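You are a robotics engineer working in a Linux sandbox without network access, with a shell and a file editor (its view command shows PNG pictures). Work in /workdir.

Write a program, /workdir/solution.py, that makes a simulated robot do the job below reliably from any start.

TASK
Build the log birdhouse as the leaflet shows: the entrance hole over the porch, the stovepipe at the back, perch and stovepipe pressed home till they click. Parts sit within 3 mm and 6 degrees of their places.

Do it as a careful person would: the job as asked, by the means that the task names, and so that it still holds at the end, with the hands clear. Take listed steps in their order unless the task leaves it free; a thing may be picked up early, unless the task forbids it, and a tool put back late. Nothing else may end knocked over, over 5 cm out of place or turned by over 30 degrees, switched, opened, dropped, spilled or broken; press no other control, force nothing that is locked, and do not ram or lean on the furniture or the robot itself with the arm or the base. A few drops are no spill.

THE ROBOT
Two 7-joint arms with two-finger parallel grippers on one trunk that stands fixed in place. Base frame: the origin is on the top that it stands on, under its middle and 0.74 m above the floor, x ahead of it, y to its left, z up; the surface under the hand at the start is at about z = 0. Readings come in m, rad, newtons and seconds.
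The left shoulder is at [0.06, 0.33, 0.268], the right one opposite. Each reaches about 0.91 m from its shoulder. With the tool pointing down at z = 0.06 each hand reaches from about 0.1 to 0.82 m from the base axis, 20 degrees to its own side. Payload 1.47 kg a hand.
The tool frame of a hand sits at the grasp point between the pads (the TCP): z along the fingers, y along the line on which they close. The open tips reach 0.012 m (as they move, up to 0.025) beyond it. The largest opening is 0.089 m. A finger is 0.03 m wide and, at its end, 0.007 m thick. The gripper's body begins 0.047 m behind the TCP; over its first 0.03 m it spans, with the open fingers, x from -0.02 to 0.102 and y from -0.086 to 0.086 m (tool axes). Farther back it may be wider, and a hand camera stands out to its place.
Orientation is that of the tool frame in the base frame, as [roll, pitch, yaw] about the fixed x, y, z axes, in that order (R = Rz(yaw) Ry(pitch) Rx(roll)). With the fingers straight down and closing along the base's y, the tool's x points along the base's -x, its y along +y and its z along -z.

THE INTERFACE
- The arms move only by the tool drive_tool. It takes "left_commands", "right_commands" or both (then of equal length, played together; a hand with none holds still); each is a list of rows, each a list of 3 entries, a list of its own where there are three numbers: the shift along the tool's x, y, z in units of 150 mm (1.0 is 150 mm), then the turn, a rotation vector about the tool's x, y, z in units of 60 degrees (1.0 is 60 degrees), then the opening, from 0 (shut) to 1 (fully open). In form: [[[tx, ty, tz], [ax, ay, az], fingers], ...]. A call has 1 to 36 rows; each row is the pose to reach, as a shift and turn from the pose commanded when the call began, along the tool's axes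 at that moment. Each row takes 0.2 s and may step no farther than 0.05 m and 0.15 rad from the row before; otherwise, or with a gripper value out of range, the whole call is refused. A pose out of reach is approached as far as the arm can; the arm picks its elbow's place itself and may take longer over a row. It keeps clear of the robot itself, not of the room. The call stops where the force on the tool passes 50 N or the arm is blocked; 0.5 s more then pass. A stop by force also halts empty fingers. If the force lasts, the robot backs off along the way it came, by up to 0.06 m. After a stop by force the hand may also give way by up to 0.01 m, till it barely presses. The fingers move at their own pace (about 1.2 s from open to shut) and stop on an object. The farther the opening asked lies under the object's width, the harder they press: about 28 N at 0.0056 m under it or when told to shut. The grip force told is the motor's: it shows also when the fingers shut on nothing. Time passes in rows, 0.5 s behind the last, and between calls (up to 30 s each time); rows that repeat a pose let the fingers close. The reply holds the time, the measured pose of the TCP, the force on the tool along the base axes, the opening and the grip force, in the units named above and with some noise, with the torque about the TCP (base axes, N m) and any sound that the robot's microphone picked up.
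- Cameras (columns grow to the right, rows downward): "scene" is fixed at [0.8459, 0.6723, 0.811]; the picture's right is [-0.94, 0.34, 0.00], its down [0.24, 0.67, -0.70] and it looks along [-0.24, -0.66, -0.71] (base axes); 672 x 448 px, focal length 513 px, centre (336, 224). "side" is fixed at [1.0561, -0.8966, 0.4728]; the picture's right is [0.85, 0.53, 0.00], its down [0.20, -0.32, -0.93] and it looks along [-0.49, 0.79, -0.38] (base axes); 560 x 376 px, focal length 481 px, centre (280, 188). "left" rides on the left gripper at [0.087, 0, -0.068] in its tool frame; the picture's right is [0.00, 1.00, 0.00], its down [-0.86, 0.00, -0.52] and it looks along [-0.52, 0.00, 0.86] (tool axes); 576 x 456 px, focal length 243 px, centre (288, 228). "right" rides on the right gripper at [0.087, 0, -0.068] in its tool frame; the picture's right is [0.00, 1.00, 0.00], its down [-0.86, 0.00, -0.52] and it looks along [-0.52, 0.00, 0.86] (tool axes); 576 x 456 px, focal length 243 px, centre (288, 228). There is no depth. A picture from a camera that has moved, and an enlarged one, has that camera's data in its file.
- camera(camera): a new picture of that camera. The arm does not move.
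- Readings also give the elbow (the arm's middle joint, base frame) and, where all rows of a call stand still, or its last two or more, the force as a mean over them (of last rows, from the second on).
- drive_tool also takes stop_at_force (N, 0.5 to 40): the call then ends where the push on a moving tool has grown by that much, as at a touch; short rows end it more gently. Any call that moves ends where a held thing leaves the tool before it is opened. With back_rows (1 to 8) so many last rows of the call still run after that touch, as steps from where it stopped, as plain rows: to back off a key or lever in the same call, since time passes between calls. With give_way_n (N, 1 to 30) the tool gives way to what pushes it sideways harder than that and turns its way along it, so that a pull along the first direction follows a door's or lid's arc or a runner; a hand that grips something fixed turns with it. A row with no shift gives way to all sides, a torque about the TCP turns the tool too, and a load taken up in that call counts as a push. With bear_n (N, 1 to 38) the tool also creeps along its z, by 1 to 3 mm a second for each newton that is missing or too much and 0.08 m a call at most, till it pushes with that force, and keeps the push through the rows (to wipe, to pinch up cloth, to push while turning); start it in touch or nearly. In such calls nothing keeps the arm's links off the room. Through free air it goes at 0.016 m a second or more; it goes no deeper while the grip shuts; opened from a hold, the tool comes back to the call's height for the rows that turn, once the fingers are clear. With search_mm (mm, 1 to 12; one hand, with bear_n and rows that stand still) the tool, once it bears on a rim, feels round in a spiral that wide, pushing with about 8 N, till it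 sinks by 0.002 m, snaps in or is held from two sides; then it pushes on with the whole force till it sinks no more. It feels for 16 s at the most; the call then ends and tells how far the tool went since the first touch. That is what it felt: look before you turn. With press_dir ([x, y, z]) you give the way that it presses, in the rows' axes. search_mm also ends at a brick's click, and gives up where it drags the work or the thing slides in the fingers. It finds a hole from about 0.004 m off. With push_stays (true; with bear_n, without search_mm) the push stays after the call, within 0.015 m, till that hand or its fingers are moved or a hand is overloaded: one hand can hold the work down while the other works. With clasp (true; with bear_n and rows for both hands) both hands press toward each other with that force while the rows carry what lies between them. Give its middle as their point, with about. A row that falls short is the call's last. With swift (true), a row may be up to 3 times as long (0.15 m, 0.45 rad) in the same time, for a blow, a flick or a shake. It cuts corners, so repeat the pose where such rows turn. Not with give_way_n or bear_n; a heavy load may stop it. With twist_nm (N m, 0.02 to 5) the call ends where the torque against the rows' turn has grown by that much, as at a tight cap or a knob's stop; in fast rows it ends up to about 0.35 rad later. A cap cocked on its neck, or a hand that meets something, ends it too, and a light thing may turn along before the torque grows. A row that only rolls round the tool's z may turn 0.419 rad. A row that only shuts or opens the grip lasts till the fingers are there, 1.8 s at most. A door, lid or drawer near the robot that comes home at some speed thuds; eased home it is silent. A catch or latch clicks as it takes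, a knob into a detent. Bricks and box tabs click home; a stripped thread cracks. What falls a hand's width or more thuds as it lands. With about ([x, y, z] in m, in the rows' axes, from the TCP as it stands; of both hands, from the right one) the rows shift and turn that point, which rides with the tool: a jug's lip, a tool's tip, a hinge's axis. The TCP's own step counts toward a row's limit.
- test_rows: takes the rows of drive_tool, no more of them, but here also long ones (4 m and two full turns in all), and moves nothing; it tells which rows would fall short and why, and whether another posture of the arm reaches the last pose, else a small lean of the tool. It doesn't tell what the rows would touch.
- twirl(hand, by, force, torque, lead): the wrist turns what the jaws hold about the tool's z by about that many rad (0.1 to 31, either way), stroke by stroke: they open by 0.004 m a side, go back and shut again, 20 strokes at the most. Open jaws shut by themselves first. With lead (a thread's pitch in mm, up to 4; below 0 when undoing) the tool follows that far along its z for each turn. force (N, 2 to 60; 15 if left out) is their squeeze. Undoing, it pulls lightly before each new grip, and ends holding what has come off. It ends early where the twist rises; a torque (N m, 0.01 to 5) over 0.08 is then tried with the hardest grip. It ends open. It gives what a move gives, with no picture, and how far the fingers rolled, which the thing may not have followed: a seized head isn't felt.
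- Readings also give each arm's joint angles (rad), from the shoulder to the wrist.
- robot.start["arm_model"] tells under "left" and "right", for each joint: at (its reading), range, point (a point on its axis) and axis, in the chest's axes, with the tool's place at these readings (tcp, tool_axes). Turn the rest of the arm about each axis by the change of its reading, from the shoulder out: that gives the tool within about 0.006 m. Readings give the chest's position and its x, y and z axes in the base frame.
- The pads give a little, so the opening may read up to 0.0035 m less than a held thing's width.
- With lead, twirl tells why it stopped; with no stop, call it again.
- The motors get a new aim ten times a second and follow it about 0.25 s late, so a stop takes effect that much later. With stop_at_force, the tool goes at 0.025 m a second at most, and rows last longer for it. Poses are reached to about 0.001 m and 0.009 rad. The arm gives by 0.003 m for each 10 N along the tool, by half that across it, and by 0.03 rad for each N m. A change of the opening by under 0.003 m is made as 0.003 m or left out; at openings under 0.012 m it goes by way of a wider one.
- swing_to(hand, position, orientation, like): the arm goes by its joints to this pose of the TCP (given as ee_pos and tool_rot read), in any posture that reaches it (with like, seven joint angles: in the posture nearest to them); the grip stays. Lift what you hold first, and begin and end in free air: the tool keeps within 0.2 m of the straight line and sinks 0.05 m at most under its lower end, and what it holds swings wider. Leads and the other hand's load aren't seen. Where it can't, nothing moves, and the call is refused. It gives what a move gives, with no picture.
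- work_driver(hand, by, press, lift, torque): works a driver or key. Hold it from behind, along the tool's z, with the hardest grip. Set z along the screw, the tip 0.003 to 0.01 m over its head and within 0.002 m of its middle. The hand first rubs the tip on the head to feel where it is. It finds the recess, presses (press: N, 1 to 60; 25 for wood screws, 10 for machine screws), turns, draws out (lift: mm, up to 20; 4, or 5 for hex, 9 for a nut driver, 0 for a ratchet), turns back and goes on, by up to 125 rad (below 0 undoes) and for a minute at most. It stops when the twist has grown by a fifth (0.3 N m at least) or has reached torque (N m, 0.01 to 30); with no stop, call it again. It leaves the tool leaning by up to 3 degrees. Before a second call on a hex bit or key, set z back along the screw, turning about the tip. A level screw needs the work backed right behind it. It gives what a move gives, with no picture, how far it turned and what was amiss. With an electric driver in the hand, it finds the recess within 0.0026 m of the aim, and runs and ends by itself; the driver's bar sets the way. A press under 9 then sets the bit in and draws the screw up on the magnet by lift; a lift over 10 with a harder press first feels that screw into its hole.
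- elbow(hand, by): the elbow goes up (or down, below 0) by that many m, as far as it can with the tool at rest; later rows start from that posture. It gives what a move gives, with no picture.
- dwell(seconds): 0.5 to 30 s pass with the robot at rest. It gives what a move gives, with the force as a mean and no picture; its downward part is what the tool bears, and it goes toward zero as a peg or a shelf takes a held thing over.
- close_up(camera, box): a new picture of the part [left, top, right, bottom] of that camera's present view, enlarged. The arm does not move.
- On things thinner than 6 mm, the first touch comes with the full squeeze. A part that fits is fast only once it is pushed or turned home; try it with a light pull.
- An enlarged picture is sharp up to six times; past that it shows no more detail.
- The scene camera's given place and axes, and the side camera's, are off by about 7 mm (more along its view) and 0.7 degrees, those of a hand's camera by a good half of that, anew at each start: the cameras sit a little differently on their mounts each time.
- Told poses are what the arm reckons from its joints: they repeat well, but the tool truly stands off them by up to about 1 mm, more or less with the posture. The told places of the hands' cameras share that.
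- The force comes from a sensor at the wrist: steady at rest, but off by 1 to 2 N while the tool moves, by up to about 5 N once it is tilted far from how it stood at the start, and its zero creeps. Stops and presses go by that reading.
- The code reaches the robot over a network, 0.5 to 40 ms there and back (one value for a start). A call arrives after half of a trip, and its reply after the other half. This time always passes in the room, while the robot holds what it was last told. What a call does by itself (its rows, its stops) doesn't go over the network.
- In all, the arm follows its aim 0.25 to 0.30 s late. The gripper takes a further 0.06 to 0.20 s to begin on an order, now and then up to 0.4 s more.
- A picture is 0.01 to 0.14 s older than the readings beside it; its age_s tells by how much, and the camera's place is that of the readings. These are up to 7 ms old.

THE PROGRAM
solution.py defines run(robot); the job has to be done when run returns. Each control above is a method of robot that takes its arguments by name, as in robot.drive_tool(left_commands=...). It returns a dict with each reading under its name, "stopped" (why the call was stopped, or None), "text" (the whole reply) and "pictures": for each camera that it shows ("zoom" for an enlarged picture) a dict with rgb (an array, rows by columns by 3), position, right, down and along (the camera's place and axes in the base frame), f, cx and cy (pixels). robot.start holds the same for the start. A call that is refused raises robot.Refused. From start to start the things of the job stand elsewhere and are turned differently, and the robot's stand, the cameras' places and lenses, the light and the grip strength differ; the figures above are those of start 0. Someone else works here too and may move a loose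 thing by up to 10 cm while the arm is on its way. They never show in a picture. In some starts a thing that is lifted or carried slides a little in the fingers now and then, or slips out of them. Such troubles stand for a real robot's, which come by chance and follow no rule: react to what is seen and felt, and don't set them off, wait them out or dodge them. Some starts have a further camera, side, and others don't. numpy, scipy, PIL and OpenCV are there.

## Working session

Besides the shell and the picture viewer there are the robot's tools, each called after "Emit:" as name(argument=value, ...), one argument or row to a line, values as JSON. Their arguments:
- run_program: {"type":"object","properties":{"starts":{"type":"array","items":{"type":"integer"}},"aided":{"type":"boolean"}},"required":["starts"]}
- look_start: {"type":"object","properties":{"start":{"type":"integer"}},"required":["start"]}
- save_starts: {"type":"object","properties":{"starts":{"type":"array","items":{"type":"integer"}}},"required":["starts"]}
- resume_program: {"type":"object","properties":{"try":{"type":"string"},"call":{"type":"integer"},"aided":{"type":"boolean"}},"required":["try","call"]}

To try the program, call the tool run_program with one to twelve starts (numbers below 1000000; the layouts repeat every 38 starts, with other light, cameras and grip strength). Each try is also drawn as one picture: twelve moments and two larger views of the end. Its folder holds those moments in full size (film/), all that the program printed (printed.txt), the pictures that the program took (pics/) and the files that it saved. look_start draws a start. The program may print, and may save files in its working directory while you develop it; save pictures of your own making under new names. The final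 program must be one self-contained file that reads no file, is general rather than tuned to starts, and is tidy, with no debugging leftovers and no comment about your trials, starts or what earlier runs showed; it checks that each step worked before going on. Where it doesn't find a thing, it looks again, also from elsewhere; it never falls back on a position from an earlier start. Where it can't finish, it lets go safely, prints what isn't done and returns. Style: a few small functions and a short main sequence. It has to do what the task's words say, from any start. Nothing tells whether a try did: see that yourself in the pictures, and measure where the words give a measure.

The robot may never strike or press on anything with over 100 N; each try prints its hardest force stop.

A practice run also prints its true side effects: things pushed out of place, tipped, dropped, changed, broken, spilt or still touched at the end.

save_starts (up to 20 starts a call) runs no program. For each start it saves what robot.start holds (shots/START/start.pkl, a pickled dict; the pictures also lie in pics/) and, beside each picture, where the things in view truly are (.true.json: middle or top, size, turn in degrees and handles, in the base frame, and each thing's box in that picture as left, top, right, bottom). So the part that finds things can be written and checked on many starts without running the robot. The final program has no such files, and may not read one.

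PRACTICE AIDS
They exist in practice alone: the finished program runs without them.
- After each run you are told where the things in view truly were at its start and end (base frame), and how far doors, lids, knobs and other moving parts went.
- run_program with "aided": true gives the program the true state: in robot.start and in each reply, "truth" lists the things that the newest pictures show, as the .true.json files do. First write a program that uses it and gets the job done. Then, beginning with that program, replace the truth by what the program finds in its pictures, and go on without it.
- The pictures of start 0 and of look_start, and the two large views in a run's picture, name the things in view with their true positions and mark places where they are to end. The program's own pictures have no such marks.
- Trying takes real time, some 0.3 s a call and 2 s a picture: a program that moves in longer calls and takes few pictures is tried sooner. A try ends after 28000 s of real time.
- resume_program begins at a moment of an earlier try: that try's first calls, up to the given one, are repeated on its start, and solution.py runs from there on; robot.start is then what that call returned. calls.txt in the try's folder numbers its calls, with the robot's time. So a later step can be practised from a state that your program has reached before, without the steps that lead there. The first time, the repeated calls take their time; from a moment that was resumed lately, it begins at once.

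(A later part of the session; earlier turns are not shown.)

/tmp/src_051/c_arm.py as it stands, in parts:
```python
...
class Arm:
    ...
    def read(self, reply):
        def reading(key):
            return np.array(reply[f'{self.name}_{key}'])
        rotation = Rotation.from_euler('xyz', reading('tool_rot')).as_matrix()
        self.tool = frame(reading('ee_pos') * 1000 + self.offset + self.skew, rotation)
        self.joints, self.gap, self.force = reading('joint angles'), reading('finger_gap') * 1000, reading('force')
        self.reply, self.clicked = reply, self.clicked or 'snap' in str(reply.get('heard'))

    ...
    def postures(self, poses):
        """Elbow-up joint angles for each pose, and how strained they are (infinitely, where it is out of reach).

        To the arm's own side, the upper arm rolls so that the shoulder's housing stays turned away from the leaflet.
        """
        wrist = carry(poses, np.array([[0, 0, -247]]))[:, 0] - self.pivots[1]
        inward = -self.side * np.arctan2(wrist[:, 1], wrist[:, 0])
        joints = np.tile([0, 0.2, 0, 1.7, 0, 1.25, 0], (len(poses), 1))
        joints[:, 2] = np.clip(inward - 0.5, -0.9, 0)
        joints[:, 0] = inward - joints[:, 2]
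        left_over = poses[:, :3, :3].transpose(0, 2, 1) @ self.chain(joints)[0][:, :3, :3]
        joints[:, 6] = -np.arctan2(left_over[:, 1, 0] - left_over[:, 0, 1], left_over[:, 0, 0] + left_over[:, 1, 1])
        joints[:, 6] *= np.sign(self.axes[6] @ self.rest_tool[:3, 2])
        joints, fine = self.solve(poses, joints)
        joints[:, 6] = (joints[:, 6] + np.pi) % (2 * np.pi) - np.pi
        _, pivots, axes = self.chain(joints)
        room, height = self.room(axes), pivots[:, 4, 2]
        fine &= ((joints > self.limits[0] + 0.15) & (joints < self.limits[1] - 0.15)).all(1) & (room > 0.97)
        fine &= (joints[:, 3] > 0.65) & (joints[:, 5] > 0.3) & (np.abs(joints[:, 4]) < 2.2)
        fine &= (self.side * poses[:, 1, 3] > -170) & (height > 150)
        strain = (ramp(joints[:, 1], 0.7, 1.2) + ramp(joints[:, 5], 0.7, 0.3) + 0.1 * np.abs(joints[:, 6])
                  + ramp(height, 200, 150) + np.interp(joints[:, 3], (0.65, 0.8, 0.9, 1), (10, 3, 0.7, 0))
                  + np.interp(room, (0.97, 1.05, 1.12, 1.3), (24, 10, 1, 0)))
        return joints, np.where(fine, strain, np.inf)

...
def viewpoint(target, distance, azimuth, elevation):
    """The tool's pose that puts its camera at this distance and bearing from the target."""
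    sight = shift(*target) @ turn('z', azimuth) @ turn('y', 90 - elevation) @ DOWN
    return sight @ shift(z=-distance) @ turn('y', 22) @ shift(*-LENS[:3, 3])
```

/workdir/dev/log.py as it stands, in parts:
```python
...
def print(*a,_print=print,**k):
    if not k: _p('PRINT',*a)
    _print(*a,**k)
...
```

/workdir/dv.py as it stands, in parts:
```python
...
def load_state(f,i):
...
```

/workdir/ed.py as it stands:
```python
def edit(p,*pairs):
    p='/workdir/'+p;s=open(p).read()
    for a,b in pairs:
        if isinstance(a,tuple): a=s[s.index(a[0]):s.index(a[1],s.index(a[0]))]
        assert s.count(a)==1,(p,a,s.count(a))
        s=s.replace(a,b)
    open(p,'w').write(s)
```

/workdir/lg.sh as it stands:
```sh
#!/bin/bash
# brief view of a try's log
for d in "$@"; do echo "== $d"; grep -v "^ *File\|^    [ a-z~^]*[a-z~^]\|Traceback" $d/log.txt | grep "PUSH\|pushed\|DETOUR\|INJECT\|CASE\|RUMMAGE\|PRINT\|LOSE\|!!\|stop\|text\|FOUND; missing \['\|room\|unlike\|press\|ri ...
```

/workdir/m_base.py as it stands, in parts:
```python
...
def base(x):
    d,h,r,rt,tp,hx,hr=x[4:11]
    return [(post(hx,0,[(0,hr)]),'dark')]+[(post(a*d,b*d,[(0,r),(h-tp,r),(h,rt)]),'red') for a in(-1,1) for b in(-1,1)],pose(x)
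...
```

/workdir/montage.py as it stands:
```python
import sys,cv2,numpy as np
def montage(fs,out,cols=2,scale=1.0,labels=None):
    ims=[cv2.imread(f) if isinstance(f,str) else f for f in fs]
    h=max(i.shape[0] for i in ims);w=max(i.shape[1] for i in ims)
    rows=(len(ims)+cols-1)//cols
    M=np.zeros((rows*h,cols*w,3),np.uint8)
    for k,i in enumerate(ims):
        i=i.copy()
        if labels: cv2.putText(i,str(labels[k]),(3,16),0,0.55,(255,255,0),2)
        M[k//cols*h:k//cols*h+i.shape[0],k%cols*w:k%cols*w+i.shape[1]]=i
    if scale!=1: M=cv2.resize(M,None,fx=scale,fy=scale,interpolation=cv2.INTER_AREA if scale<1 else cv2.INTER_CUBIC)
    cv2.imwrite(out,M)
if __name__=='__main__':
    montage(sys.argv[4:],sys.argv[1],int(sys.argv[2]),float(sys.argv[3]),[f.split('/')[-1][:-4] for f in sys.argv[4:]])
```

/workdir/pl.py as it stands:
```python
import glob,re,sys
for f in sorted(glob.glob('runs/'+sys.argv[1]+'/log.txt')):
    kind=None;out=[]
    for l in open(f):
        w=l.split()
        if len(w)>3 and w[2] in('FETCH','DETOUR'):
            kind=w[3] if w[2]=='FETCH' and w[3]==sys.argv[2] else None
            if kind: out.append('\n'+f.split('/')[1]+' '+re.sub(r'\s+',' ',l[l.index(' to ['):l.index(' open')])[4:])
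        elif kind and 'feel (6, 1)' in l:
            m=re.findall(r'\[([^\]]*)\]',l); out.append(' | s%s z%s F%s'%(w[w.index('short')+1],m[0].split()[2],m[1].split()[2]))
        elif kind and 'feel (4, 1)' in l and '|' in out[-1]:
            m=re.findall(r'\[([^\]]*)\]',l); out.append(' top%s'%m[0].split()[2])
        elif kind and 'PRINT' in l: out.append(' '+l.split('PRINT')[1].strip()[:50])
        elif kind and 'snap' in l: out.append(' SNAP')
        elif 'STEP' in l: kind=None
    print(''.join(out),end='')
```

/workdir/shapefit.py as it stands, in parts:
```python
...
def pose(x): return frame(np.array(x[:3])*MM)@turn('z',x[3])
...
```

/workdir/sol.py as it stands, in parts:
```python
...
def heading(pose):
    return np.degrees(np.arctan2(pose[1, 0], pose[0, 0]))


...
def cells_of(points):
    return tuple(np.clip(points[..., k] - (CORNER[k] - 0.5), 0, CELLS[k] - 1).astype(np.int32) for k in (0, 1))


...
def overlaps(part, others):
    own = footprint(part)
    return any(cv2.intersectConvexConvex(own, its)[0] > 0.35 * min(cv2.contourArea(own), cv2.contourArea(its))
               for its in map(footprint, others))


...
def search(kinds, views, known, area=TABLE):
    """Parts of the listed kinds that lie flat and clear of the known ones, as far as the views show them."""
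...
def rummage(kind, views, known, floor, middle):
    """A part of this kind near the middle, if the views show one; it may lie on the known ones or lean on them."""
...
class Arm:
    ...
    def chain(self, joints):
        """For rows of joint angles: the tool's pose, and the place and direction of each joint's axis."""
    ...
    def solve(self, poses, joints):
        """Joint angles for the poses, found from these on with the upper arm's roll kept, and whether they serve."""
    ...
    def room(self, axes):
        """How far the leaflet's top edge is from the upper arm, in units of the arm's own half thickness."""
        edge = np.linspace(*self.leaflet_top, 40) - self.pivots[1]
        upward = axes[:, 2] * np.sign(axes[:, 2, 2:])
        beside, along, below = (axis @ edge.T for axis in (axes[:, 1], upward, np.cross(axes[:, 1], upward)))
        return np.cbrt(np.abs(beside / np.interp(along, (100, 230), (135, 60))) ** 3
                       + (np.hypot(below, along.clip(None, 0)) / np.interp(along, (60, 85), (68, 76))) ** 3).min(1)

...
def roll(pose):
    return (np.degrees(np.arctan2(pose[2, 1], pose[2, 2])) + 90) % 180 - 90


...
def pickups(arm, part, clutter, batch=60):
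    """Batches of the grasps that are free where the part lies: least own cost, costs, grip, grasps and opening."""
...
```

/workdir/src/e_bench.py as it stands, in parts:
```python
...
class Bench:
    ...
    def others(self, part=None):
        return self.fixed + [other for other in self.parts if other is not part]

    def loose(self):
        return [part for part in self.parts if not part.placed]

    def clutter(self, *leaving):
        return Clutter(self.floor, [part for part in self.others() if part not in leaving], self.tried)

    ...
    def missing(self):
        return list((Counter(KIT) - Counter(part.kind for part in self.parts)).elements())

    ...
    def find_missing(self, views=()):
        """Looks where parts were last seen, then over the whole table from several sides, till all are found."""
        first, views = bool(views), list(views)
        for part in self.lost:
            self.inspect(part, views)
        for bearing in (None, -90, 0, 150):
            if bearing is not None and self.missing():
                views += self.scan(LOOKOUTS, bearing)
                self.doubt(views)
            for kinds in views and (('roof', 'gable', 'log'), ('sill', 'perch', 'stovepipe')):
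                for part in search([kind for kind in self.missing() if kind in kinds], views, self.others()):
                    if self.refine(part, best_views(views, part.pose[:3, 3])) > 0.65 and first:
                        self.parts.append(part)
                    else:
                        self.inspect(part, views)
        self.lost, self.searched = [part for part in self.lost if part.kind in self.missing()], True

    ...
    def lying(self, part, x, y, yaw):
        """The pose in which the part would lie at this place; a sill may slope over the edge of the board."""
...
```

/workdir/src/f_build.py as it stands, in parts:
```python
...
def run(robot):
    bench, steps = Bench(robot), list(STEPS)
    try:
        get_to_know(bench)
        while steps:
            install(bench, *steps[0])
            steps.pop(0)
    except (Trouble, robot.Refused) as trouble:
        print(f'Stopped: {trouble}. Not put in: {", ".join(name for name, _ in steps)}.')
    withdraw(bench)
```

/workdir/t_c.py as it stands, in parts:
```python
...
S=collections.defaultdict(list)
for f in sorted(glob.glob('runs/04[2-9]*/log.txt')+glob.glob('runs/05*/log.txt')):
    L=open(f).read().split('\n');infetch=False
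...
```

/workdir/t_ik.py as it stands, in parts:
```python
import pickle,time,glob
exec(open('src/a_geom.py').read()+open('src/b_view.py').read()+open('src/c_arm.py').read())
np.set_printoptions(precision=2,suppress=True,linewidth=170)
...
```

```bash
cd /workdir && cat > t_m.py <<'E'
from dv import *
import re
for run in sorted(glob.glob('runs/04[23569]*')+glob.glob('runs/05*')):
    if not glob.glob(run+'/state*'): continue
    arm=None;worst={}
    for l in open(run+'/log.txt'):
        w=l.split()
        if len(w)>4 and w[2].startswith(('FETCH','DETOUR')): arm=w[4];key=(w[0],w[3],arm)
        if len(w)>3 and w[2]=='room' and arm:
            q=np.array(eval(l[l.index('['):]));r=float(w[3])
            if r<worst.get(key,(9,))[0]: worst[key]=(r,q)
    if not worst: continue
    b=load_state(sorted(glob.glob(run+'/state*'))[0],0)
    for key,(r,q) in worst.items():
        if r>1.035: continue
        a=b.arms[key[2]=='right'];T=a.chain(q[None])[0];out=[]
        for d in (-.9,-.6,-.3,0,.3,.6,.9,1.2):
            j=q[None].copy()
            for k in range(1,7):
                j[0,2]=q[2]+d*k/6;j,ok=a.solve(T,j)
            _,pv,ax=a.chain(j);out.append('%.2f%s'%(a.room(ax)[0],' ' if ok[0] and j[0,5]>.3 and abs(j[0,4])<2.2 and pv[0,4,2]>150 else '!'))
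        print(run[5:],*key,T[0,:3,3].round(),'q3 %.2f'%q[2],*out)
E
python3 t_m.py
```

```text
043_start42 471 log right [ 737. -440.   33.] q3 -0.51 0.32  0.60  0.84  0.99  0.93  0.91  0.91  0.91 
051_start22 128 sill left [693. 119.  35.] q3 -0.15 0.70  0.92  1.03  1.03  1.02  0.99  0.98  1.00 
051_start23 504 log right [ 729. -450.   33.] q3 -0.46 0.21  0.61  0.87  1.01  0.99  0.89  0.85  0.85 
052_start60 126 sill left [695. 114.  35.] q3 -0.21 0.65  0.86  0.97  1.00  1.02  1.00  1.00  1.02 
052_start60 157 sill right [648.  70.  42.] q3 -0.08 0.66  0.88  0.99  1.00  0.97  0.95  0.96  0.99 
052_start60 187 sill right [653. 107.  40.] q3 -0.01 0.72  0.92  1.01  1.01  0.96  0.92  0.93  0.96 
052_start61 466 log right [ 735. -430.   34.] q3 -0.44 0.24  0.62  0.87  1.00  0.98  0.88  0.83  0.84 
```

```bash
cd /workdir && python3 - <<'E'
from ed import edit
edit('src/c_arm.py',("(room > 0.97)","(room > 0.99)"),("(0.97, 1.05, 1.12, 1.3), (24, 10, 1, 0)","(0.99, 1.05, 1.12, 1.3), (22, 10, 1, 0)"))
edit('src/e_bench.py',
("""                for part in search([kind for kind in self.missing() if kind in kinds], views, self.others()):
""","""                for part in search([kind for kind in self.missing() if kind in kinds], views, self.others()):
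                    if part.kind not in self.missing() or overlaps(part, self.parts):
                        continue
"""))
E
python3 build.py log && sed -n '/def find_missing/,/def inspect/p' src/e_bench.py
```

```text
    def find_missing(self, views=()):
        """Looks where parts were last seen, then over the whole table from several sides, till all are found."""
        first, views = bool(views), list(views)
        for part in self.lost:
            self.inspect(part, views)
        for bearing in (None, -90, 0, 150):
            if bearing is not None and self.missing():
                views += self.scan(LOOKOUTS, bearing)
                self.doubt(views)
            for kinds in views and (('roof', 'gable', 'log'), ('sill', 'perch', 'stovepipe')):
                for part in search([kind for kind in self.missing() if kind in kinds], views, self.others()):
                    if part.kind not in self.missing() or overlaps(part, self.parts):
                        continue
                    if self.refine(part, best_views(views, part.pose[:3, 3])) > 0.65 and first:
                        self.parts.append(part)
                    else:
                        self.inspect(part, views)
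        self.lost, self.searched = [part for part in self.lost if part.kind in self.missing()], True

    def inspect(self, hint, views):
```

Emit:
run_program(
  starts=[76,77,78,79,80,81],
)

```text
start 76: the program ran to its end; ended at 889 s after 624 calls; force stops 0; side effects: none; picture: runs/053_start76/film.png
truly, at the start (base frame, m): split sill log middle [0.715, 0.001, 0.011], turned -82.0 degrees; split sill log middle [0.634, -0.05, 0.014], turned 90.0 degrees; notched log middle [0.701, -0.251, 0.02], turned 99.0 degrees; notched log middle [0.67, -0.42, 0.02], turned 90.0 degrees; notched log middle [0.616, -0.25, 0.02], turned 90.0 degrees; notched log middle [0.616, -0.42, 0.02], turned 90.0 degrees; notched log middle [0.562, -0.25, 0.02], turned 90.0 degrees; notched log middle [0.562, -0.42, 0.02], turned 90.0 degrees; notched log middle [0.508, -0.25, 0.02], turned 90.0 degrees; notched log middle [0.508, -0.42, 0.02], turned 90.0 degrees; notched log middle [0.454, -0.25, 0.02], turned 90.0 degrees; notched log middle [0.454, -0.42, 0.02], turned 90.0 degrees; notched log middle [0.368, -0.246, 0.02], turned 72.0 degrees; notched log middle [0.404, -0.446, 0.02], turned -97.0 degrees; entrance gable middle [0.409, 0.078, 0.049], turned -159.0 degrees; plain gable middle [0.566, 0.088, 0.049], turned 173.0 degrees
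truly, at the end (base frame, m): split sill log middle [0.465, -0.002, 0.026], turned 1.0 degrees; split sill log middle [0.465, -0.098, 0.026], turned 0.0 degrees; notched log middle [0.417, -0.051, 0.054], turned -90.0 degrees; notched log middle [0.465, -0.098, 0.086], turned -180.0 degrees; notched log middle [0.513, -0.05, 0.054], turned -90.0 degrees; notched log middle [0.464, -0.002, 0.086], turned -180.0 degrees; notched log middle [0.465, -0.098, 0.043], turned 0.0 degrees; notched log middle [0.513, -0.051, 0.075], turned -90.0 degrees; notched log middle [0.513, -0.05, 0.032], turned -90.0 degrees; notched log middle [0.466, -0.098, 0.065], turned -179.0 degrees; notched log middle [0.465, -0.001, 0.043], turned 0.0 degrees; notched log middle [0.464, -0.002, 0.065], turned -180.0 degrees; notched log middle [0.416, -0.051, 0.032], turned 90.0 degrees; notched log middle [0.417, -0.051, 0.075], turned 91.0 degrees; entrance gable middle [0.512, -0.05, 0.126], turned 90.0 degrees; plain gable middle [0.416, -0.051, 0.126], turned 90.0 degrees
sill: the sill is not where it was
END real 1718 leant 0

start 77: the program ran to its end; ended at 978 s after 657 calls; force stops 0; side effects: none; picture: runs/053_start77/film.png
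truly, at the start (base frame, m): split sill log middle [0.704, 0.03, 0.014], turned 118.0 degrees; split sill log middle [0.634, -0.05, 0.014], turned 90.0 degrees; notched log middle [0.691, -0.232, 0.02], turned 73.0 degrees; notched log middle [0.7, -0.417, 0.02], turned -82.0 degrees; notched log middle [0.616, -0.25, 0.02], turned 90.0 degrees; notched log middle [0.616, -0.42, 0.02], turned 90.0 degrees; notched log middle [0.562, -0.25, 0.02], turned 90.0 degrees; notched log middle [0.562, -0.42, 0.02], turned 90.0 degrees; notched log middle [0.508, -0.25, 0.02], turned 90.0 degrees; notched log middle [0.508, -0.42, 0.02], turned 90.0 degrees; notched log middle [0.454, -0.25, 0.02], turned 90.0 degrees; notched log middle [0.454, -0.42, 0.02], turned 90.0 degrees; notched log middle [0.4, -0.25, 0.02], turned 90.0 degrees; notched log middle [0.366, -0.434, 0.02], turned -42.0 degrees; entrance gable middle [0.406, 0.117, 0.049], turned -22.0 degrees; plain gable middle [0.599, 0.331, 0.049], turned -125.0 degrees
truly, at the end (base frame, m): split sill log middle [0.465, -0.001, 0.026], turned -180.0 degrees; split sill log middle [0.466, -0.098, 0.026], turned 0.0 degrees; notched log middle [0.417, -0.051, 0.054], turned -89.0 degrees; notched log middle [0.465, -0.098, 0.086], turned -180.0 degrees; notched log middle [0.513, -0.05, 0.054], turned -90.0 degrees; notched log middle [0.465, -0.002, 0.086], turned -180.0 degrees; notched log middle [0.465, -0.098, 0.043], turned 0.0 degrees; notched log middle [0.513, -0.049, 0.075], turned -89.0 degrees; notched log middle [0.513, -0.049, 0.032], turned -90.0 degrees; notched log middle [0.465, -0.098, 0.065], turned -180.0 degrees; notched log middle [0.464, -0.002, 0.043], turned 1.0 degrees; notched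 log middle [0.465, -0.001, 0.065], turned -180.0 degrees; notched log middle [0.417, -0.05, 0.032], turned 90.0 degrees; notched log middle [0.417, -0.05, 0.075], turned 90.0 degrees; entrance gable middle [0.513, -0.05, 0.126], turned -90.0 degrees; plain gable middle [0.417, -0.051, 0.126], turned 90.0 degrees
sill: the sill is not where it was
log: the log is not where it was
END real 1688 leant 0

start 78: the program ran to its end; ended at 1190 s after 754 calls; force stops 0; side effects: none; picture: runs/053_start78/film.png
truly, at the start (base frame, m): split sill log middle [0.686, -0.05, 0.014], turned 90.0 degrees; split sill log middle [0.634, -0.05, 0.014], turned 90.0 degrees; notched log middle [0.67, -0.25, 0.02], turned 90.0 degrees; notched log middle [0.708, -0.417, 0.019], turned -113.0 degrees; notched log middle [0.616, -0.25, 0.02], turned 90.0 degrees; notched log middle [0.616, -0.42, 0.02], turned 90.0 degrees; notched log middle [0.562, -0.25, 0.02], turned 90.0 degrees; notched log middle [0.562, -0.42, 0.02], turned 90.0 degrees; notched log middle [0.508, -0.25, 0.02], turned 90.0 degrees; notched log middle [0.51, -0.445, 0.02], turned -80.0 degrees; notched log middle [0.454, -0.25, 0.02], turned 90.0 degrees; notched log middle [0.451, -0.436, 0.02], turned 92.0 degrees; notched log middle [0.4, -0.25, 0.02], turned 90.0 degrees; notched log middle [0.382, -0.442, 0.02], turned -106.0 degrees; entrance gable middle [0.438, 0.071, 0.049], turned 14.0 degrees; plain gable middle [0.385, 0.168, 0.049], turned -17.0 degrees
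truly, at the end (base frame, m): split sill log middle [0.465, -0.098, 0.026], turned 0.0 degrees; split sill log middle [0.466, -0.002, 0.026], turned 180.0 degrees; notched log middle [0.417, -0.05, 0.054], turned -91.0 degrees; notched log middle [0.465, -0.098, 0.086], turned 179.0 degrees; notched log middle [0.514, -0.05, 0.054], turned -90.0 degrees; notched log middle [0.514, -0.05, 0.075], turned 89.0 degrees; notched log middle [0.465, -0.098, 0.043], turned -1.0 degrees; notched log middle [0.466, -0.001, 0.065], turned 179.0 degrees; notched log middle [0.513, -0.051, 0.032], turned -91.0 degrees; notched log middle [0.465, -0.002, 0.086], turned -1.0 degrees; notched log middle [0.465, -0.002, 0.043], turned -1.0 degrees; notched log middle [0.465, -0.098, 0.065], turned 179.0 degrees; notched log middle [0.418, -0.049, 0.032], turned 89.0 degrees; notched log middle [0.417, -0.049, 0.075], turned 89.0 degrees; entrance gable middle [0.513, -0.05, 0.126], turned -90.0 degrees; plain gable middle [0.417, -0.049, 0.126], turned -90.0 degrees
log: the log is not where it was
log: the log is not where it was
roof: the left arm was stopped (stopped (left hand): the held thing left the tool; the commanded pose is now the measured one)
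END real 1932 leant 0

start 79: the program ran to its end; ended at 991 s after 670 calls; force stops 0; side effects: none; picture: runs/053_start79/film.png
truly, at the start (base frame, m): split sill log middle [0.686, 0.05, 0.014], turned 90.0 degrees; split sill log middle [0.634, 0.05, 0.014], turned 90.0 degrees; notched log middle [0.67, -0.15, 0.02], turned 90.0 degrees; notched log middle [0.725, -0.337, 0.011], turned 92.0 degrees; notched log middle [0.616, -0.15, 0.02], turned 90.0 degrees; notched log middle [0.616, -0.32, 0.02], turned 90.0 degrees; notched log middle [0.562, -0.15, 0.02], turned 90.0 degrees; notched log middle [0.523, -0.424, 0.011], turned 0.0 degrees; notched log middle [0.508, -0.15, 0.02], turned 90.0 degrees; notched log middle [0.508, -0.32, 0.02], turned 90.0 degrees; notched log middle [0.454, -0.15, 0.02], turned 90.0 degrees; notched log middle [0.454, -0.32, 0.02], turned 90.0 degrees; notched log middle [0.4, -0.15, 0.02], turned 90.0 degrees; notched log middle [0.4, -0.32, 0.02], turned 90.0 degrees; entrance gable middle [0.465, 0.185, 0.049], turned -180.0 degrees; plain gable middle [0.481, 0.311, 0.049], turned 11.0 degrees
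truly, at the end (base frame, m): split sill log middle [0.466, 0.003, 0.026], turned -180.0 degrees; split sill log middle [0.465, 0.098, 0.026], turned -180.0 degrees; notched log middle [0.417, 0.049, 0.054], turned 90.0 degrees; notched log middle [0.466, 0.002, 0.086], turned 0.0 degrees; notched log middle [0.513, 0.051, 0.054], turned -90.0 degrees; notched log middle [0.513, 0.05, 0.075], turned -89.0 degrees; notched log middle [0.466, 0.002, 0.043], turned 0.0 degrees; notched log middle [0.465, 0.098, 0.086], turned 0.0 degrees; notched log middle [0.514, 0.051, 0.032], turned -89.0 degrees; notched log middle [0.465, 0.002, 0.065], turned -179.0 degrees; notched log middle [0.466, 0.099, 0.043], turned 1.0 degrees; notched log middle [0.465, 0.098, 0.065], turned -180.0 degrees; notched log middle [0.417, 0.051, 0.032], turned 90.0 degrees; notched log middle [0.417, 0.049, 0.075], turned 91.0 degrees; entrance gable middle [0.514, 0.051, 0.126], turned 90.0 degrees; plain gable middle [0.417, 0.051, 0.126], turned -90.0 degrees
log: the right arm was stopped (stopped (right hand): the held thing left the tool; the commanded pose is now the measured one)
END real 1979 leant 0

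start 80: the program ran to its end; ended at 702 s after 464 calls; force stops 0; side effects: none; picture: runs/053_start80/film.png
truly, at the start (base frame, m): split sill log middle [0.708, -0.012, 0.014], turned -67.0 degrees; split sill log middle [0.634, -0.05, 0.014], turned 90.0 degrees; notched log middle [0.67, -0.25, 0.02], turned 90.0 degrees; notched log middle [0.743, -0.491, 0.011], turned -92.0 degrees; notched log middle [0.616, -0.25, 0.02], turned 90.0 degrees; notched log middle [0.616, -0.42, 0.02], turned 90.0 degrees; notched log middle [0.562, -0.25, 0.02], turned 90.0 degrees; notched log middle [0.562, -0.42, 0.02], turned 90.0 degrees; notched log middle [0.508, -0.25, 0.02], turned 90.0 degrees; notched log middle [0.508, -0.42, 0.02], turned 90.0 degrees; notched log middle [0.45, -0.228, 0.02], turned -100.0 degrees; notched log middle [0.454, -0.42, 0.02], turned 90.0 degrees; notched log middle [0.4, -0.25, 0.02], turned 90.0 degrees; notched log middle [0.4, -0.42, 0.02], turned 90.0 degrees; entrance gable middle [0.637, 0.303, 0.049], turned 89.0 degrees; plain gable middle [0.417, 0.169, 0.049], turned 140.0 degrees
truly, at the end (base frame, m): split sill log middle [0.465, -0.002, 0.026], turned -180.0 degrees; split sill log middle [0.465, -0.099, 0.026], turned 0.0 degrees; notched log middle [0.417, -0.051, 0.054], turned -90.0 degrees; notched log middle [0.743, -0.491, 0.011], turned -92.0 degrees; notched log middle [0.513, -0.05, 0.054], turned -90.0 degrees; notched log middle [0.464, -0.002, 0.087], turned -180.0 degrees; notched log middle [0.464, -0.099, 0.043], turned 0.0 degrees; notched log middle [0.513, -0.05, 0.076], turned -90.0 degrees; notched log middle [0.464, -0.003, 0.043], turned 0.0 degrees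; notched log middle [0.465, -0.098, 0.065], turned -180.0 degrees; notched log middle [0.513, -0.05, 0.032], turned 90.0 degrees; notched log middle [0.465, -0.003, 0.065], turned 180.0 degrees; notched log middle [0.417, -0.051, 0.032], turned 90.0 degrees; notched log middle [0.417, -0.051, 0.076], turned -90.0 degrees; entrance gable middle [0.637, 0.303, 0.049], turned 89.0 degrees; plain gable middle [0.417, 0.169, 0.049], turned 140.0 degrees
log: the fingers cannot get at the log
ed:
>  - src is not a numpy array, neither a scalar
>  - Expected Ptr<cv::UMat> for argument 'src'


END real 1168 leant 0

start 81: the program ran to its end; ended at 1433 s after 887 calls; force stops 0; side effects: none; picture: runs/053_start81/film.png
truly, at the start (base frame, m): split sill log middle [0.686, 0.05, 0.014], turned 90.0 degrees; split sill log middle [0.634, 0.05, 0.014], turned 90.0 degrees; notched log middle [0.683, -0.114, 0.02], turned -93.0 degrees; notched log middle [0.677, -0.309, 0.02], turned -100.0 degrees; notched log middle [0.616, -0.15, 0.02], turned 90.0 degrees; notched log middle [0.609, -0.377, 0.02], turned -79.0 degrees; notched log middle [0.562, -0.15, 0.02], turned 90.0 degrees; notched log middle [0.562, -0.32, 0.02], turned 90.0 degrees; notched log middle [0.508, -0.15, 0.02], turned 90.0 degrees; notched log middle [0.508, -0.32, 0.02], turned 90.0 degrees; notched log middle [0.454, -0.15, 0.02], turned 90.0 degrees; notched log middle [0.454, -0.32, 0.02], turned 90.0 degrees; notched log middle [0.4, -0.15, 0.02], turned 90.0 degrees; notched log middle [0.371, -0.349, 0.02], turned -49.0 degrees; entrance gable middle [0.492, 0.246, 0.049], turned -151.0 degrees; plain gable middle [0.641, 0.279, 0.049], turned -151.0 degrees
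truly, at the end (base frame, m): split sill log middle [0.465, 0.002, 0.026], turned -179.0 degrees; split sill log middle [0.465, 0.098, 0.026], turned 1.0 degrees; notched log middle [0.417, 0.05, 0.054], turned -89.0 degrees; notched log middle [0.512, 0.05, 0.075], turned 91.0 degrees; notched log middle [0.513, 0.05, 0.054], turned -90.0 degrees; notched log middle [0.465, 0.098, 0.086], turned 1.0 degrees; notched log middle [0.465, 0.002, 0.043], turned 1.0 degrees; notched log middle [0.465, 0.002, 0.086], turned -179.0 degrees; notched log middle [0.512, 0.05, 0.032], turned -89.0 degrees; notched log middle [0.465, 0.002, 0.065], turned -179.0 degrees; notched log middle [0.464, 0.098, 0.043], turned 1.0 degrees; notched log middle [0.464, 0.099, 0.065], turned -180.0 degrees; notched log middle [0.416, 0.05, 0.032], turned 91.0 degrees; notched log middle [0.417, 0.049, 0.075], turned 91.0 degrees; entrance gable middle [0.513, 0.05, 0.126], turned 90.0 degrees; plain gable middle [0.416, 0.05, 0.126], turned 90.0 degrees
entrance gable: the left arm was stopped (stopped in row 3 (left hand): the held thing left the tool; the commanded pose is now the measured one)
entrance gable: the gable sits oddly in the fingers
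roof: the left arm was stopped (stopped (left hand): the held thing left the tool; the commanded pose is now the measured one)
stovepipe: the left arm was stopped (stopped in row 1 (left hand): the held thing left the tool; the commanded pose is now the measured one)
END real 2552 leant 0
```

```bash
cd /workdir; tail -45 runs/053_start80/log.txt | cut -c1-220
```

```text
Traceback (most recent call last):
  File "solution.py", line 1878, in run
    try: _run(_Rec(robot))
         ~~~~^^^^^^^^^^^^^
  File "solution.py", line 1780, in run
    install(bench, *steps[0])
    ~~~~~~~^^^^^^^^^^^^^^^^^^
  File "solution.py", line 1821, in g
    try: r=f(*a,**k)
           ~^^^^^^^^
  File "solution.py", line 1755, in install
    part = part if part and part.placed else advance(bench, name, bench.bed(name).pose @ seat)
                                             ~~~~~~~^^^^^^^^^^^^^^^^^^^^^^^^^^^^^^^^^^^^^^^^^^
  File "solution.py", line 1712, in advance
    bench.find_missing()
    ~~~~~~~~~~~~~~~~~~^^
  File "solution.py", line 1821, in g
    try: r=f(*a,**k)
           ~^^^^^^^^
  File "solution.py", line 1132, in find_missing
    self.inspect(part, views)
    ~~~~~~~~~~~~^^^^^^^^^^^^^
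  File "solution.py", line 1155, in inspect
    part = rummage(hint.kind, views, self.others(), self.floor, middle)
  File "solution.py", line 625, in rummage
    for lift in range(0, 100, 12) for likeness, guess in spots(look, views, area, lift)[:3]]
                                                         ~~~~~^^^^^^^^^^^^^^^^^^^^^^^^^
  File "solution.py", line 526, in spots
    score = likenesses(kind, maps, yaw, half)
  File "solution.py", line 516, in likenesses
    return sum(cv2.filter2D(maps[key], -1, stencils[key], borderType=cv2.BORDER_CONSTANT) for key in maps)
  File "solution.py", line 516, in <genexpr>
    return sum(cv2.filter2D(maps[key], -1, stencils[key], borderType=cv2.BORDER_CONSTANT) for key in maps)
               ~~~~~~~~~~~~^^^^^^^^^^^^^^^^^^^^^^^^^^^^^^^^^^^^^^^^^^^^^^^^^^^^^^^^^^^^^^
cv2.error: OpenCV(4.12.0) :-1: error: (-5:Bad argument) in function 'filter2D'
> Overload resolution failed:
>  - src is not a numpy array, neither a scalar
>  - Expected Ptr<cv::UMat> for argument 'src'

 464  702s PRINT ed:
>  - src is not a numpy array, neither a scalar
>  - Expected Ptr<cv::UMat> for argument 'src'


 464  702s PRINT END real 1168 leant 0
```

```bash
cd /workdir && for s in 78 81; do W=200 N=60 ./lg.sh runs/053_start$s | grep -v "press\|rim\|heard snap\|stop:"; done; python3 pl.py '053*' stovepipe | cut -c1-200; python3 pl.py '053*' perch | cut -c1-170
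```

```text
== runs/053_start78
 220  471s DETOUR sill left w22 cost 8.2 at [685.1 -50.6   9. ] to [560. 200.   9.] tilt 12/12 G [48.6  0.  28.7] open 32 real 739
 473  814s PRINT log: the log is not where it was
 548  908s DETOUR log right w22 cost 9.2 at [ 707.2 -418.2   18. ] to [ 560.  -350.    23.8] tilt 16/34 G [-32.   12.2  18.1] open 32 real 1393
 574  956s PRINT log: the log is not where it was
 676 1080s    unlike [0.408, -0.047, -0.503, 2.327, 0.042, 0.881, -0.436] [0.59, 0.06, -0.25, 1.83, 0.02, 1.26, 0.16]
 676 1080s PRINT roof: the left arm was stopped (stopped (left hand): the held thing left the tool; the commanded pose is now the measured one)
 676 1080s LOSE roof [476.1 355.4  49.4]
 754 1190s PRINT END real 1932 leant 0
== runs/053_start81
 150  329s DETOUR perch left w14 cost 9.4 at [628.9 463.7  15.8] to [540.  420.   15.8] tilt 12/12 G [48.8 -0.  20.5] open 24 real 627
 624 1026s PRINT entrance gable: the left arm was stopped (stopped in row 3 (left hand): the held thing left the tool; the commanded pose is now the measured one)
 624 1026s LOSE gable [491.7 246.3 126.8]
 638 1040s DETOUR-PASS gable left w78 cost 9.2 at [480.4 261.1  19.7] to [630.   0. 220.] tilt 19/43 G [ 7.5 15.5 28.4] open 87.8 real 1785
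 670 1100s PRINT entrance gable: the gable sits oddly in the fingers
 764 1227s    !! heard thud
 764 1227s PRINT roof: the left arm was stopped (stopped (left hand): the held thing left the tool; the commanded pose is now the measured one)
 764 1227s LOSE roof [482.3 282.2 176. ]
 806 1287s DETOUR stovepipe left w16 cost 12.0 at [599.2 409.1  15.4] to [490.  410.   15.4] tilt 7/7 G [12.   0.  20.4] open 26 real 2255
 837 1360s PRINT stovepipe: the left arm was stopped (stopped in row 1 (left hand): the held thing left the tool; the commanded pose is now the measured one)
 837 1360s LOSE stovepipe [489.7 410.8  57.2]
 887 1433s PRINT END real 2552 leant 0

053_start76 [409.5 -50.1 190.2] tilt 29/55 G [18. -4. 22.6] | s0.0 z-0.1 F0.2 top4.8 SNAP END real 1718 leant 0
053_start77 [410.7 -52. 189.6] tilt 29/55 G [18. -4. 22.6] | s7.9 z7.9 F0.8 | s7.9 z7.9 F1.1 | s0.0 z0.5 F1.3 top4.8 SNAP END real 1688 leant 0
053_start78 [409.4 -49.1 190.2] tilt 29/55 G [18. 4. 22.6] | s0.0 z0.2 F-0.7 top5.2 SNAP END real 1932 leant 0
053_start79 [410.4 50.2 189.8] tilt 29/55 G [18. -4. 22.6] | s5.7 z5.7 F1.2 | s5.1 z5.1 F0.6 | s0.0 z0. F0.1 top5.4 SNAP END real 1979 leant 0
053_start81 [409.5 50.3 190. ] tilt 29/55 G [18. -4. 22.6] stovepipe: the left arm was stopped (stopped in ro
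053_start81 [409.5 50.3 190. ] tilt 48/35 G [19.8 -0. 20.5] | s0.0 z-0. F-0.3 top5.8 SNAP END real 2552 leant 0

053_start76 [564.1 -48.6 19.9] tilt 22/65 G [36.8 0. 21.1] | s0.0 z-0.2 F1.3 top4.5 SNAP
053_start77 [564.6 -49.8 19.9] tilt 22/65 G [28.8 0. 23.6] | s0.0 z0.2 F1.6 top3.9 SNAP
053_start78 [564.3 -51.5 20. ] tilt 12/75 G [40.8 0. 20.5] | s0.0 z0.8 F1.9 top4.6 SNAP
053_start79 [565.1 51. 20. ] tilt 32/55 G [41. -0. 20.9] | s0.0 z-0.2 F0.1 top4.7 SNAP
053_start80 [564.9 -48.9 19.8] tilt 42/45 G [45. -0. 20.] | s0.0 z0.1 F1.2 top3.8 SNAP
053_start81 [564.4 49.6 20. ] tilt 42/45 G [53. -0. 20.] | s8.5 z8.4 F1.1 | s0.0 z0.3 F0.8 top5.2 SNAP
```

```bash
cd /workdir && sed -i 's/for d in (-.9,-.6,-.3,0,.3,.6,.9,1.2)/for d in (-.3,-.2,-.1,0,.05,.1,.15,.2,.3)/' t_m.py && python3 t_m.py; grep -n "FETCH\|DETOUR\|PUSH\|pushed\|LOSE\|PRINT" runs/053_start80/log.txt | tail -8 | cut -c1-200; grep "DETOUR" runs/043_start42/log.txt | cut -c1-200; ls runs/053_start80/state*
```

```text
043_start42 471 log right [ 737. -440.   33.] q3 -0.51 0.84  0.91  0.96  0.99  0.98  0.97  0.96  0.95  0.93 
051_start22 128 sill left [693. 119.  35.] q3 -0.15 1.03  1.04  1.04  1.03  1.03  1.03  1.03  1.03  1.02 
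051_start23 504 log right [ 729. -450.   33.] q3 -0.46 0.87  0.93  0.98  1.01  1.02  1.03  1.03  1.02  0.99 
052_start60 126 sill left [695. 114.  35.] q3 -0.21 0.97  0.99  1.00  1.00  1.01  1.01  1.02  1.02  1.02 
052_start60 157 sill right [648.  70.  42.] q3 -0.08 0.99  1.00  1.01  1.00  1.00  0.99  0.99  0.98  0.97 
052_start60 187 sill right [653. 107.  40.] q3 -0.01 1.01  1.02  1.02  1.01  1.01  1.00  0.99  0.98  0.96 
052_start61 466 log right [ 735. -430.   34.] q3 -0.44 0.87  0.93  0.97  1.00  1.01  1.02  1.02  1.01  0.98 
211: 410  634s FETCH log right w22 cost 1.4 at [ 400.3 -419.5   19.7] to [417.  -49.6  75.1] tilt 15/15 G [ 5.2  0.  21.5] open 32 real 1046
228: 437  668s FETCH log right w22 cost 1.6 at [ 615.5 -418.6   19.5] to [464.8  -1.4  85.9] tilt 0/0 G [-0.   0.  19.4] open 32 real 1113
244: 464  702s PUSH log [ 741.1 -489.1   10.7] head 88 roll -0 0 None
245: 464  702s  pushed log [ 741.1 -489.1   10.7] head 88 roll -0 0 False
246: 464  702s LOSE log [ 741.1 -489.1   10.7]
247: 464  702s PRINT log: the fingers cannot get at the log
287: 464  702s PRINT ed:
292: 464  702s PRINT END real 1168 leant 0
 142  235s DETOUR sill left w22 cost 5.0 at [633.4 -50.1   9. ] to [550. 150.   9.] tilt 0/0 G [35.   0.  26.9] open 32 real 534
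 471  673s DETOUR log right w22 cost 35.7 at [ 742.7 -491.2   10.7] to [ 560.  -350.    19.8] tilt 26/26 G [49.8  8.6 22.4] open 27 real 1199
runs/053_start80/state0068.pkl
runs/053_start80/state0101.pkl
runs/053_start80/state0139.pkl
runs/053_start80/state0186.pkl
runs/053_start80/state0213.pkl
runs/053_start80/state0238.pkl
runs/053_start80/state0261.pkl
runs/053_start80/state0286.pkl
runs/053_start80/state0311.pkl
runs/053_start80/state0336.pkl
runs/053_start80/state0361.pkl
runs/053_start80/state0385.pkl
runs/053_start80/state0410.pkl
runs/053_start80/state0437.pkl
runs/053_start80/state0464.pkl
```

```bash
cd /workdir && python3 - <<'E'
from ed import edit
edit('src/c_arm.py',("(room > 0.99)","(room > 0.97)"),("(0.99, 1.05, 1.12, 1.3), (22, 10, 1, 0)","(0.97, 1.05, 1.12, 1.3), (24, 10, 1, 0)"))
edit('src/e_bench.py',("part = rummage(hint.kind, views,","part = views and rummage(hint.kind, views,"))
edit('src/f_build.py',("    except (Trouble, robot.Refused) as trouble:\n        print(f'Stopped","    except Exception as trouble:\n        print(f'Stopped"))
E
python3 build.py log; cat > t_n.py <<'E'
from dv import *
if len(sys.argv)>1: exec(open(sys.argv[1]).read())
b=load_state('runs/053_start80/state0464.pkl',4)
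p=[p for p in b.loose() if p.kind=='log'][0];print(b.arms[1].leaflet_top)
cl=b.clutter(p);a=b.arms[1]
def best(p):
    out=(np.inf,0,0)
    for least,c,g,some,op in pickups(a,p,cl):
        if len(c) and c.min()<out[0]:
            T=(p.pose@some[c.argmin()])[None];q=a.postures(T)[0];out=(c.min(),a.room(a.chain(q)[2])[0],q[0,3])
    return out
for y in (-540,-500,-460,-420,-360,-300,-240,-180):
    row=[]
    for x in (718,726,734,742,750):
        p.pose=b.lying(p,x,y,90);row.append('%5.1f/%.2f/%.2f'%best(p))
    v=[viewpoint((742,y,30),270,k,62) for k in range(0,360,15)]
    print(y,*row,'views',int((a.postures(np.array(v))[1]<6).sum()),flush=True)
E
time python3 t_n.py
```

```text
[[ 113.7  -220.92  262.33]
 [ 171.07  195.15  262.2 ]]
-540   inf/0.00/0.00   inf/0.00/0.00   inf/0.00/0.00   inf/0.00/0.00   inf/0.00/0.00 views 0
-500   inf/0.00/0.00   inf/0.00/0.00  32.4/1.00/1.67  34.3/0.98/1.63   inf/0.00/0.00 views 0
-460   inf/0.00/0.00   inf/0.00/0.00  24.6/1.03/1.73  25.9/1.01/1.69  30.4/0.98/1.65 views 0
-420   inf/0.00/0.00   inf/0.00/0.00  19.1/1.06/1.74  19.9/1.04/1.70  24.4/1.01/1.65 views 2
-360   inf/0.00/0.00   inf/0.00/0.00  15.9/1.08/1.73  16.0/1.06/1.69  20.0/1.04/1.63 views 4
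-300   inf/0.00/0.00   inf/0.00/0.00  13.5/1.09/1.71  13.8/1.06/1.67  17.7/1.04/1.63 views 5
-240   inf/0.00/0.00   inf/0.00/0.00  11.4/1.10/1.68  12.3/1.07/1.66  16.2/1.04/1.61 views 6
-180   inf/0.00/0.00   inf/0.00/0.00  11.2/1.09/1.67  13.8/1.07/1.63  17.9/1.04/1.60 views 5
real	0m32.197s
user	0m32.226s
sys	0m0.064s
```

```bash
cd /workdir && cat > t_o.py <<'E'
from dv import *
for f in ('runs/053_start80/state0464.pkl',[f for f in glob.glob('runs/052_start60/state*') if '0527' in f][0]):
    b=load_state(f,4);print(b.base.pose[:3,3],heading(b.base.pose),b.floor[cells_of(np.array([700,-318,0]))],[x for x in range(695,715) if b.floor[cells_of(np.array([x,-318,0]))]>1][-1])
    p=[p for p in b.loose() if p.kind=='log'];p=max(p,key=lambda p:p.pose[0,3]);cl=b.clutter(p);a=b.arms[1];print(p.pose[:3,3],heading(p.pose),roll(p.pose))
    for x in (716,719,722,725,728,731):
        p.pose=b.lying(p,x,-318,90);out=(np.inf,)
        for least,c,g,some,op in pickups(a,p,cl):
            if len(c) and c.min()<out[0]: out=(c.min().round(1),some[c.argmin()][:3,3],op)
        print(x,out)
E
python3 t_o.py
```

```text
[464.89 -49.34  19.99] 0.2727369499531069 8.887861 706
[ 741.07 -489.1    10.67] 88.49086600736227 -0.0011245088788029989
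716 (inf,)
719 (inf,)
722 (inf,)
725 (inf,)
728 (np.float64(14.5), array([55.  ,  7.84, 20.41]), 27)
731 (np.float64(15.3), array([-5.23,  6.21, 23.18]), 27)
[464.69 -51.12  19.99] 0.28172800295139655 8.981246 705
[ 722.26 -318.42   10.56] 90.912349193965 -0.0003240334701786196
716 (np.float64(16.2), array([-5.23, -0.  , 24.  ]), 32)
719 (np.float64(18.1), array([-5.23, -0.  , 24.  ]), 32)
722 (np.float64(20.6), array([32.  , -0.  , 21.86]), 32)
725 (np.float64(23.4), array([32.  , -0.  , 21.86]), 32)
728 (np.float64(6.4), array([-0.  ,  2.69, 19.18]), 27)
731 (np.float64(3.9), array([-0.  ,  3.04, 21.65]), 32)
```

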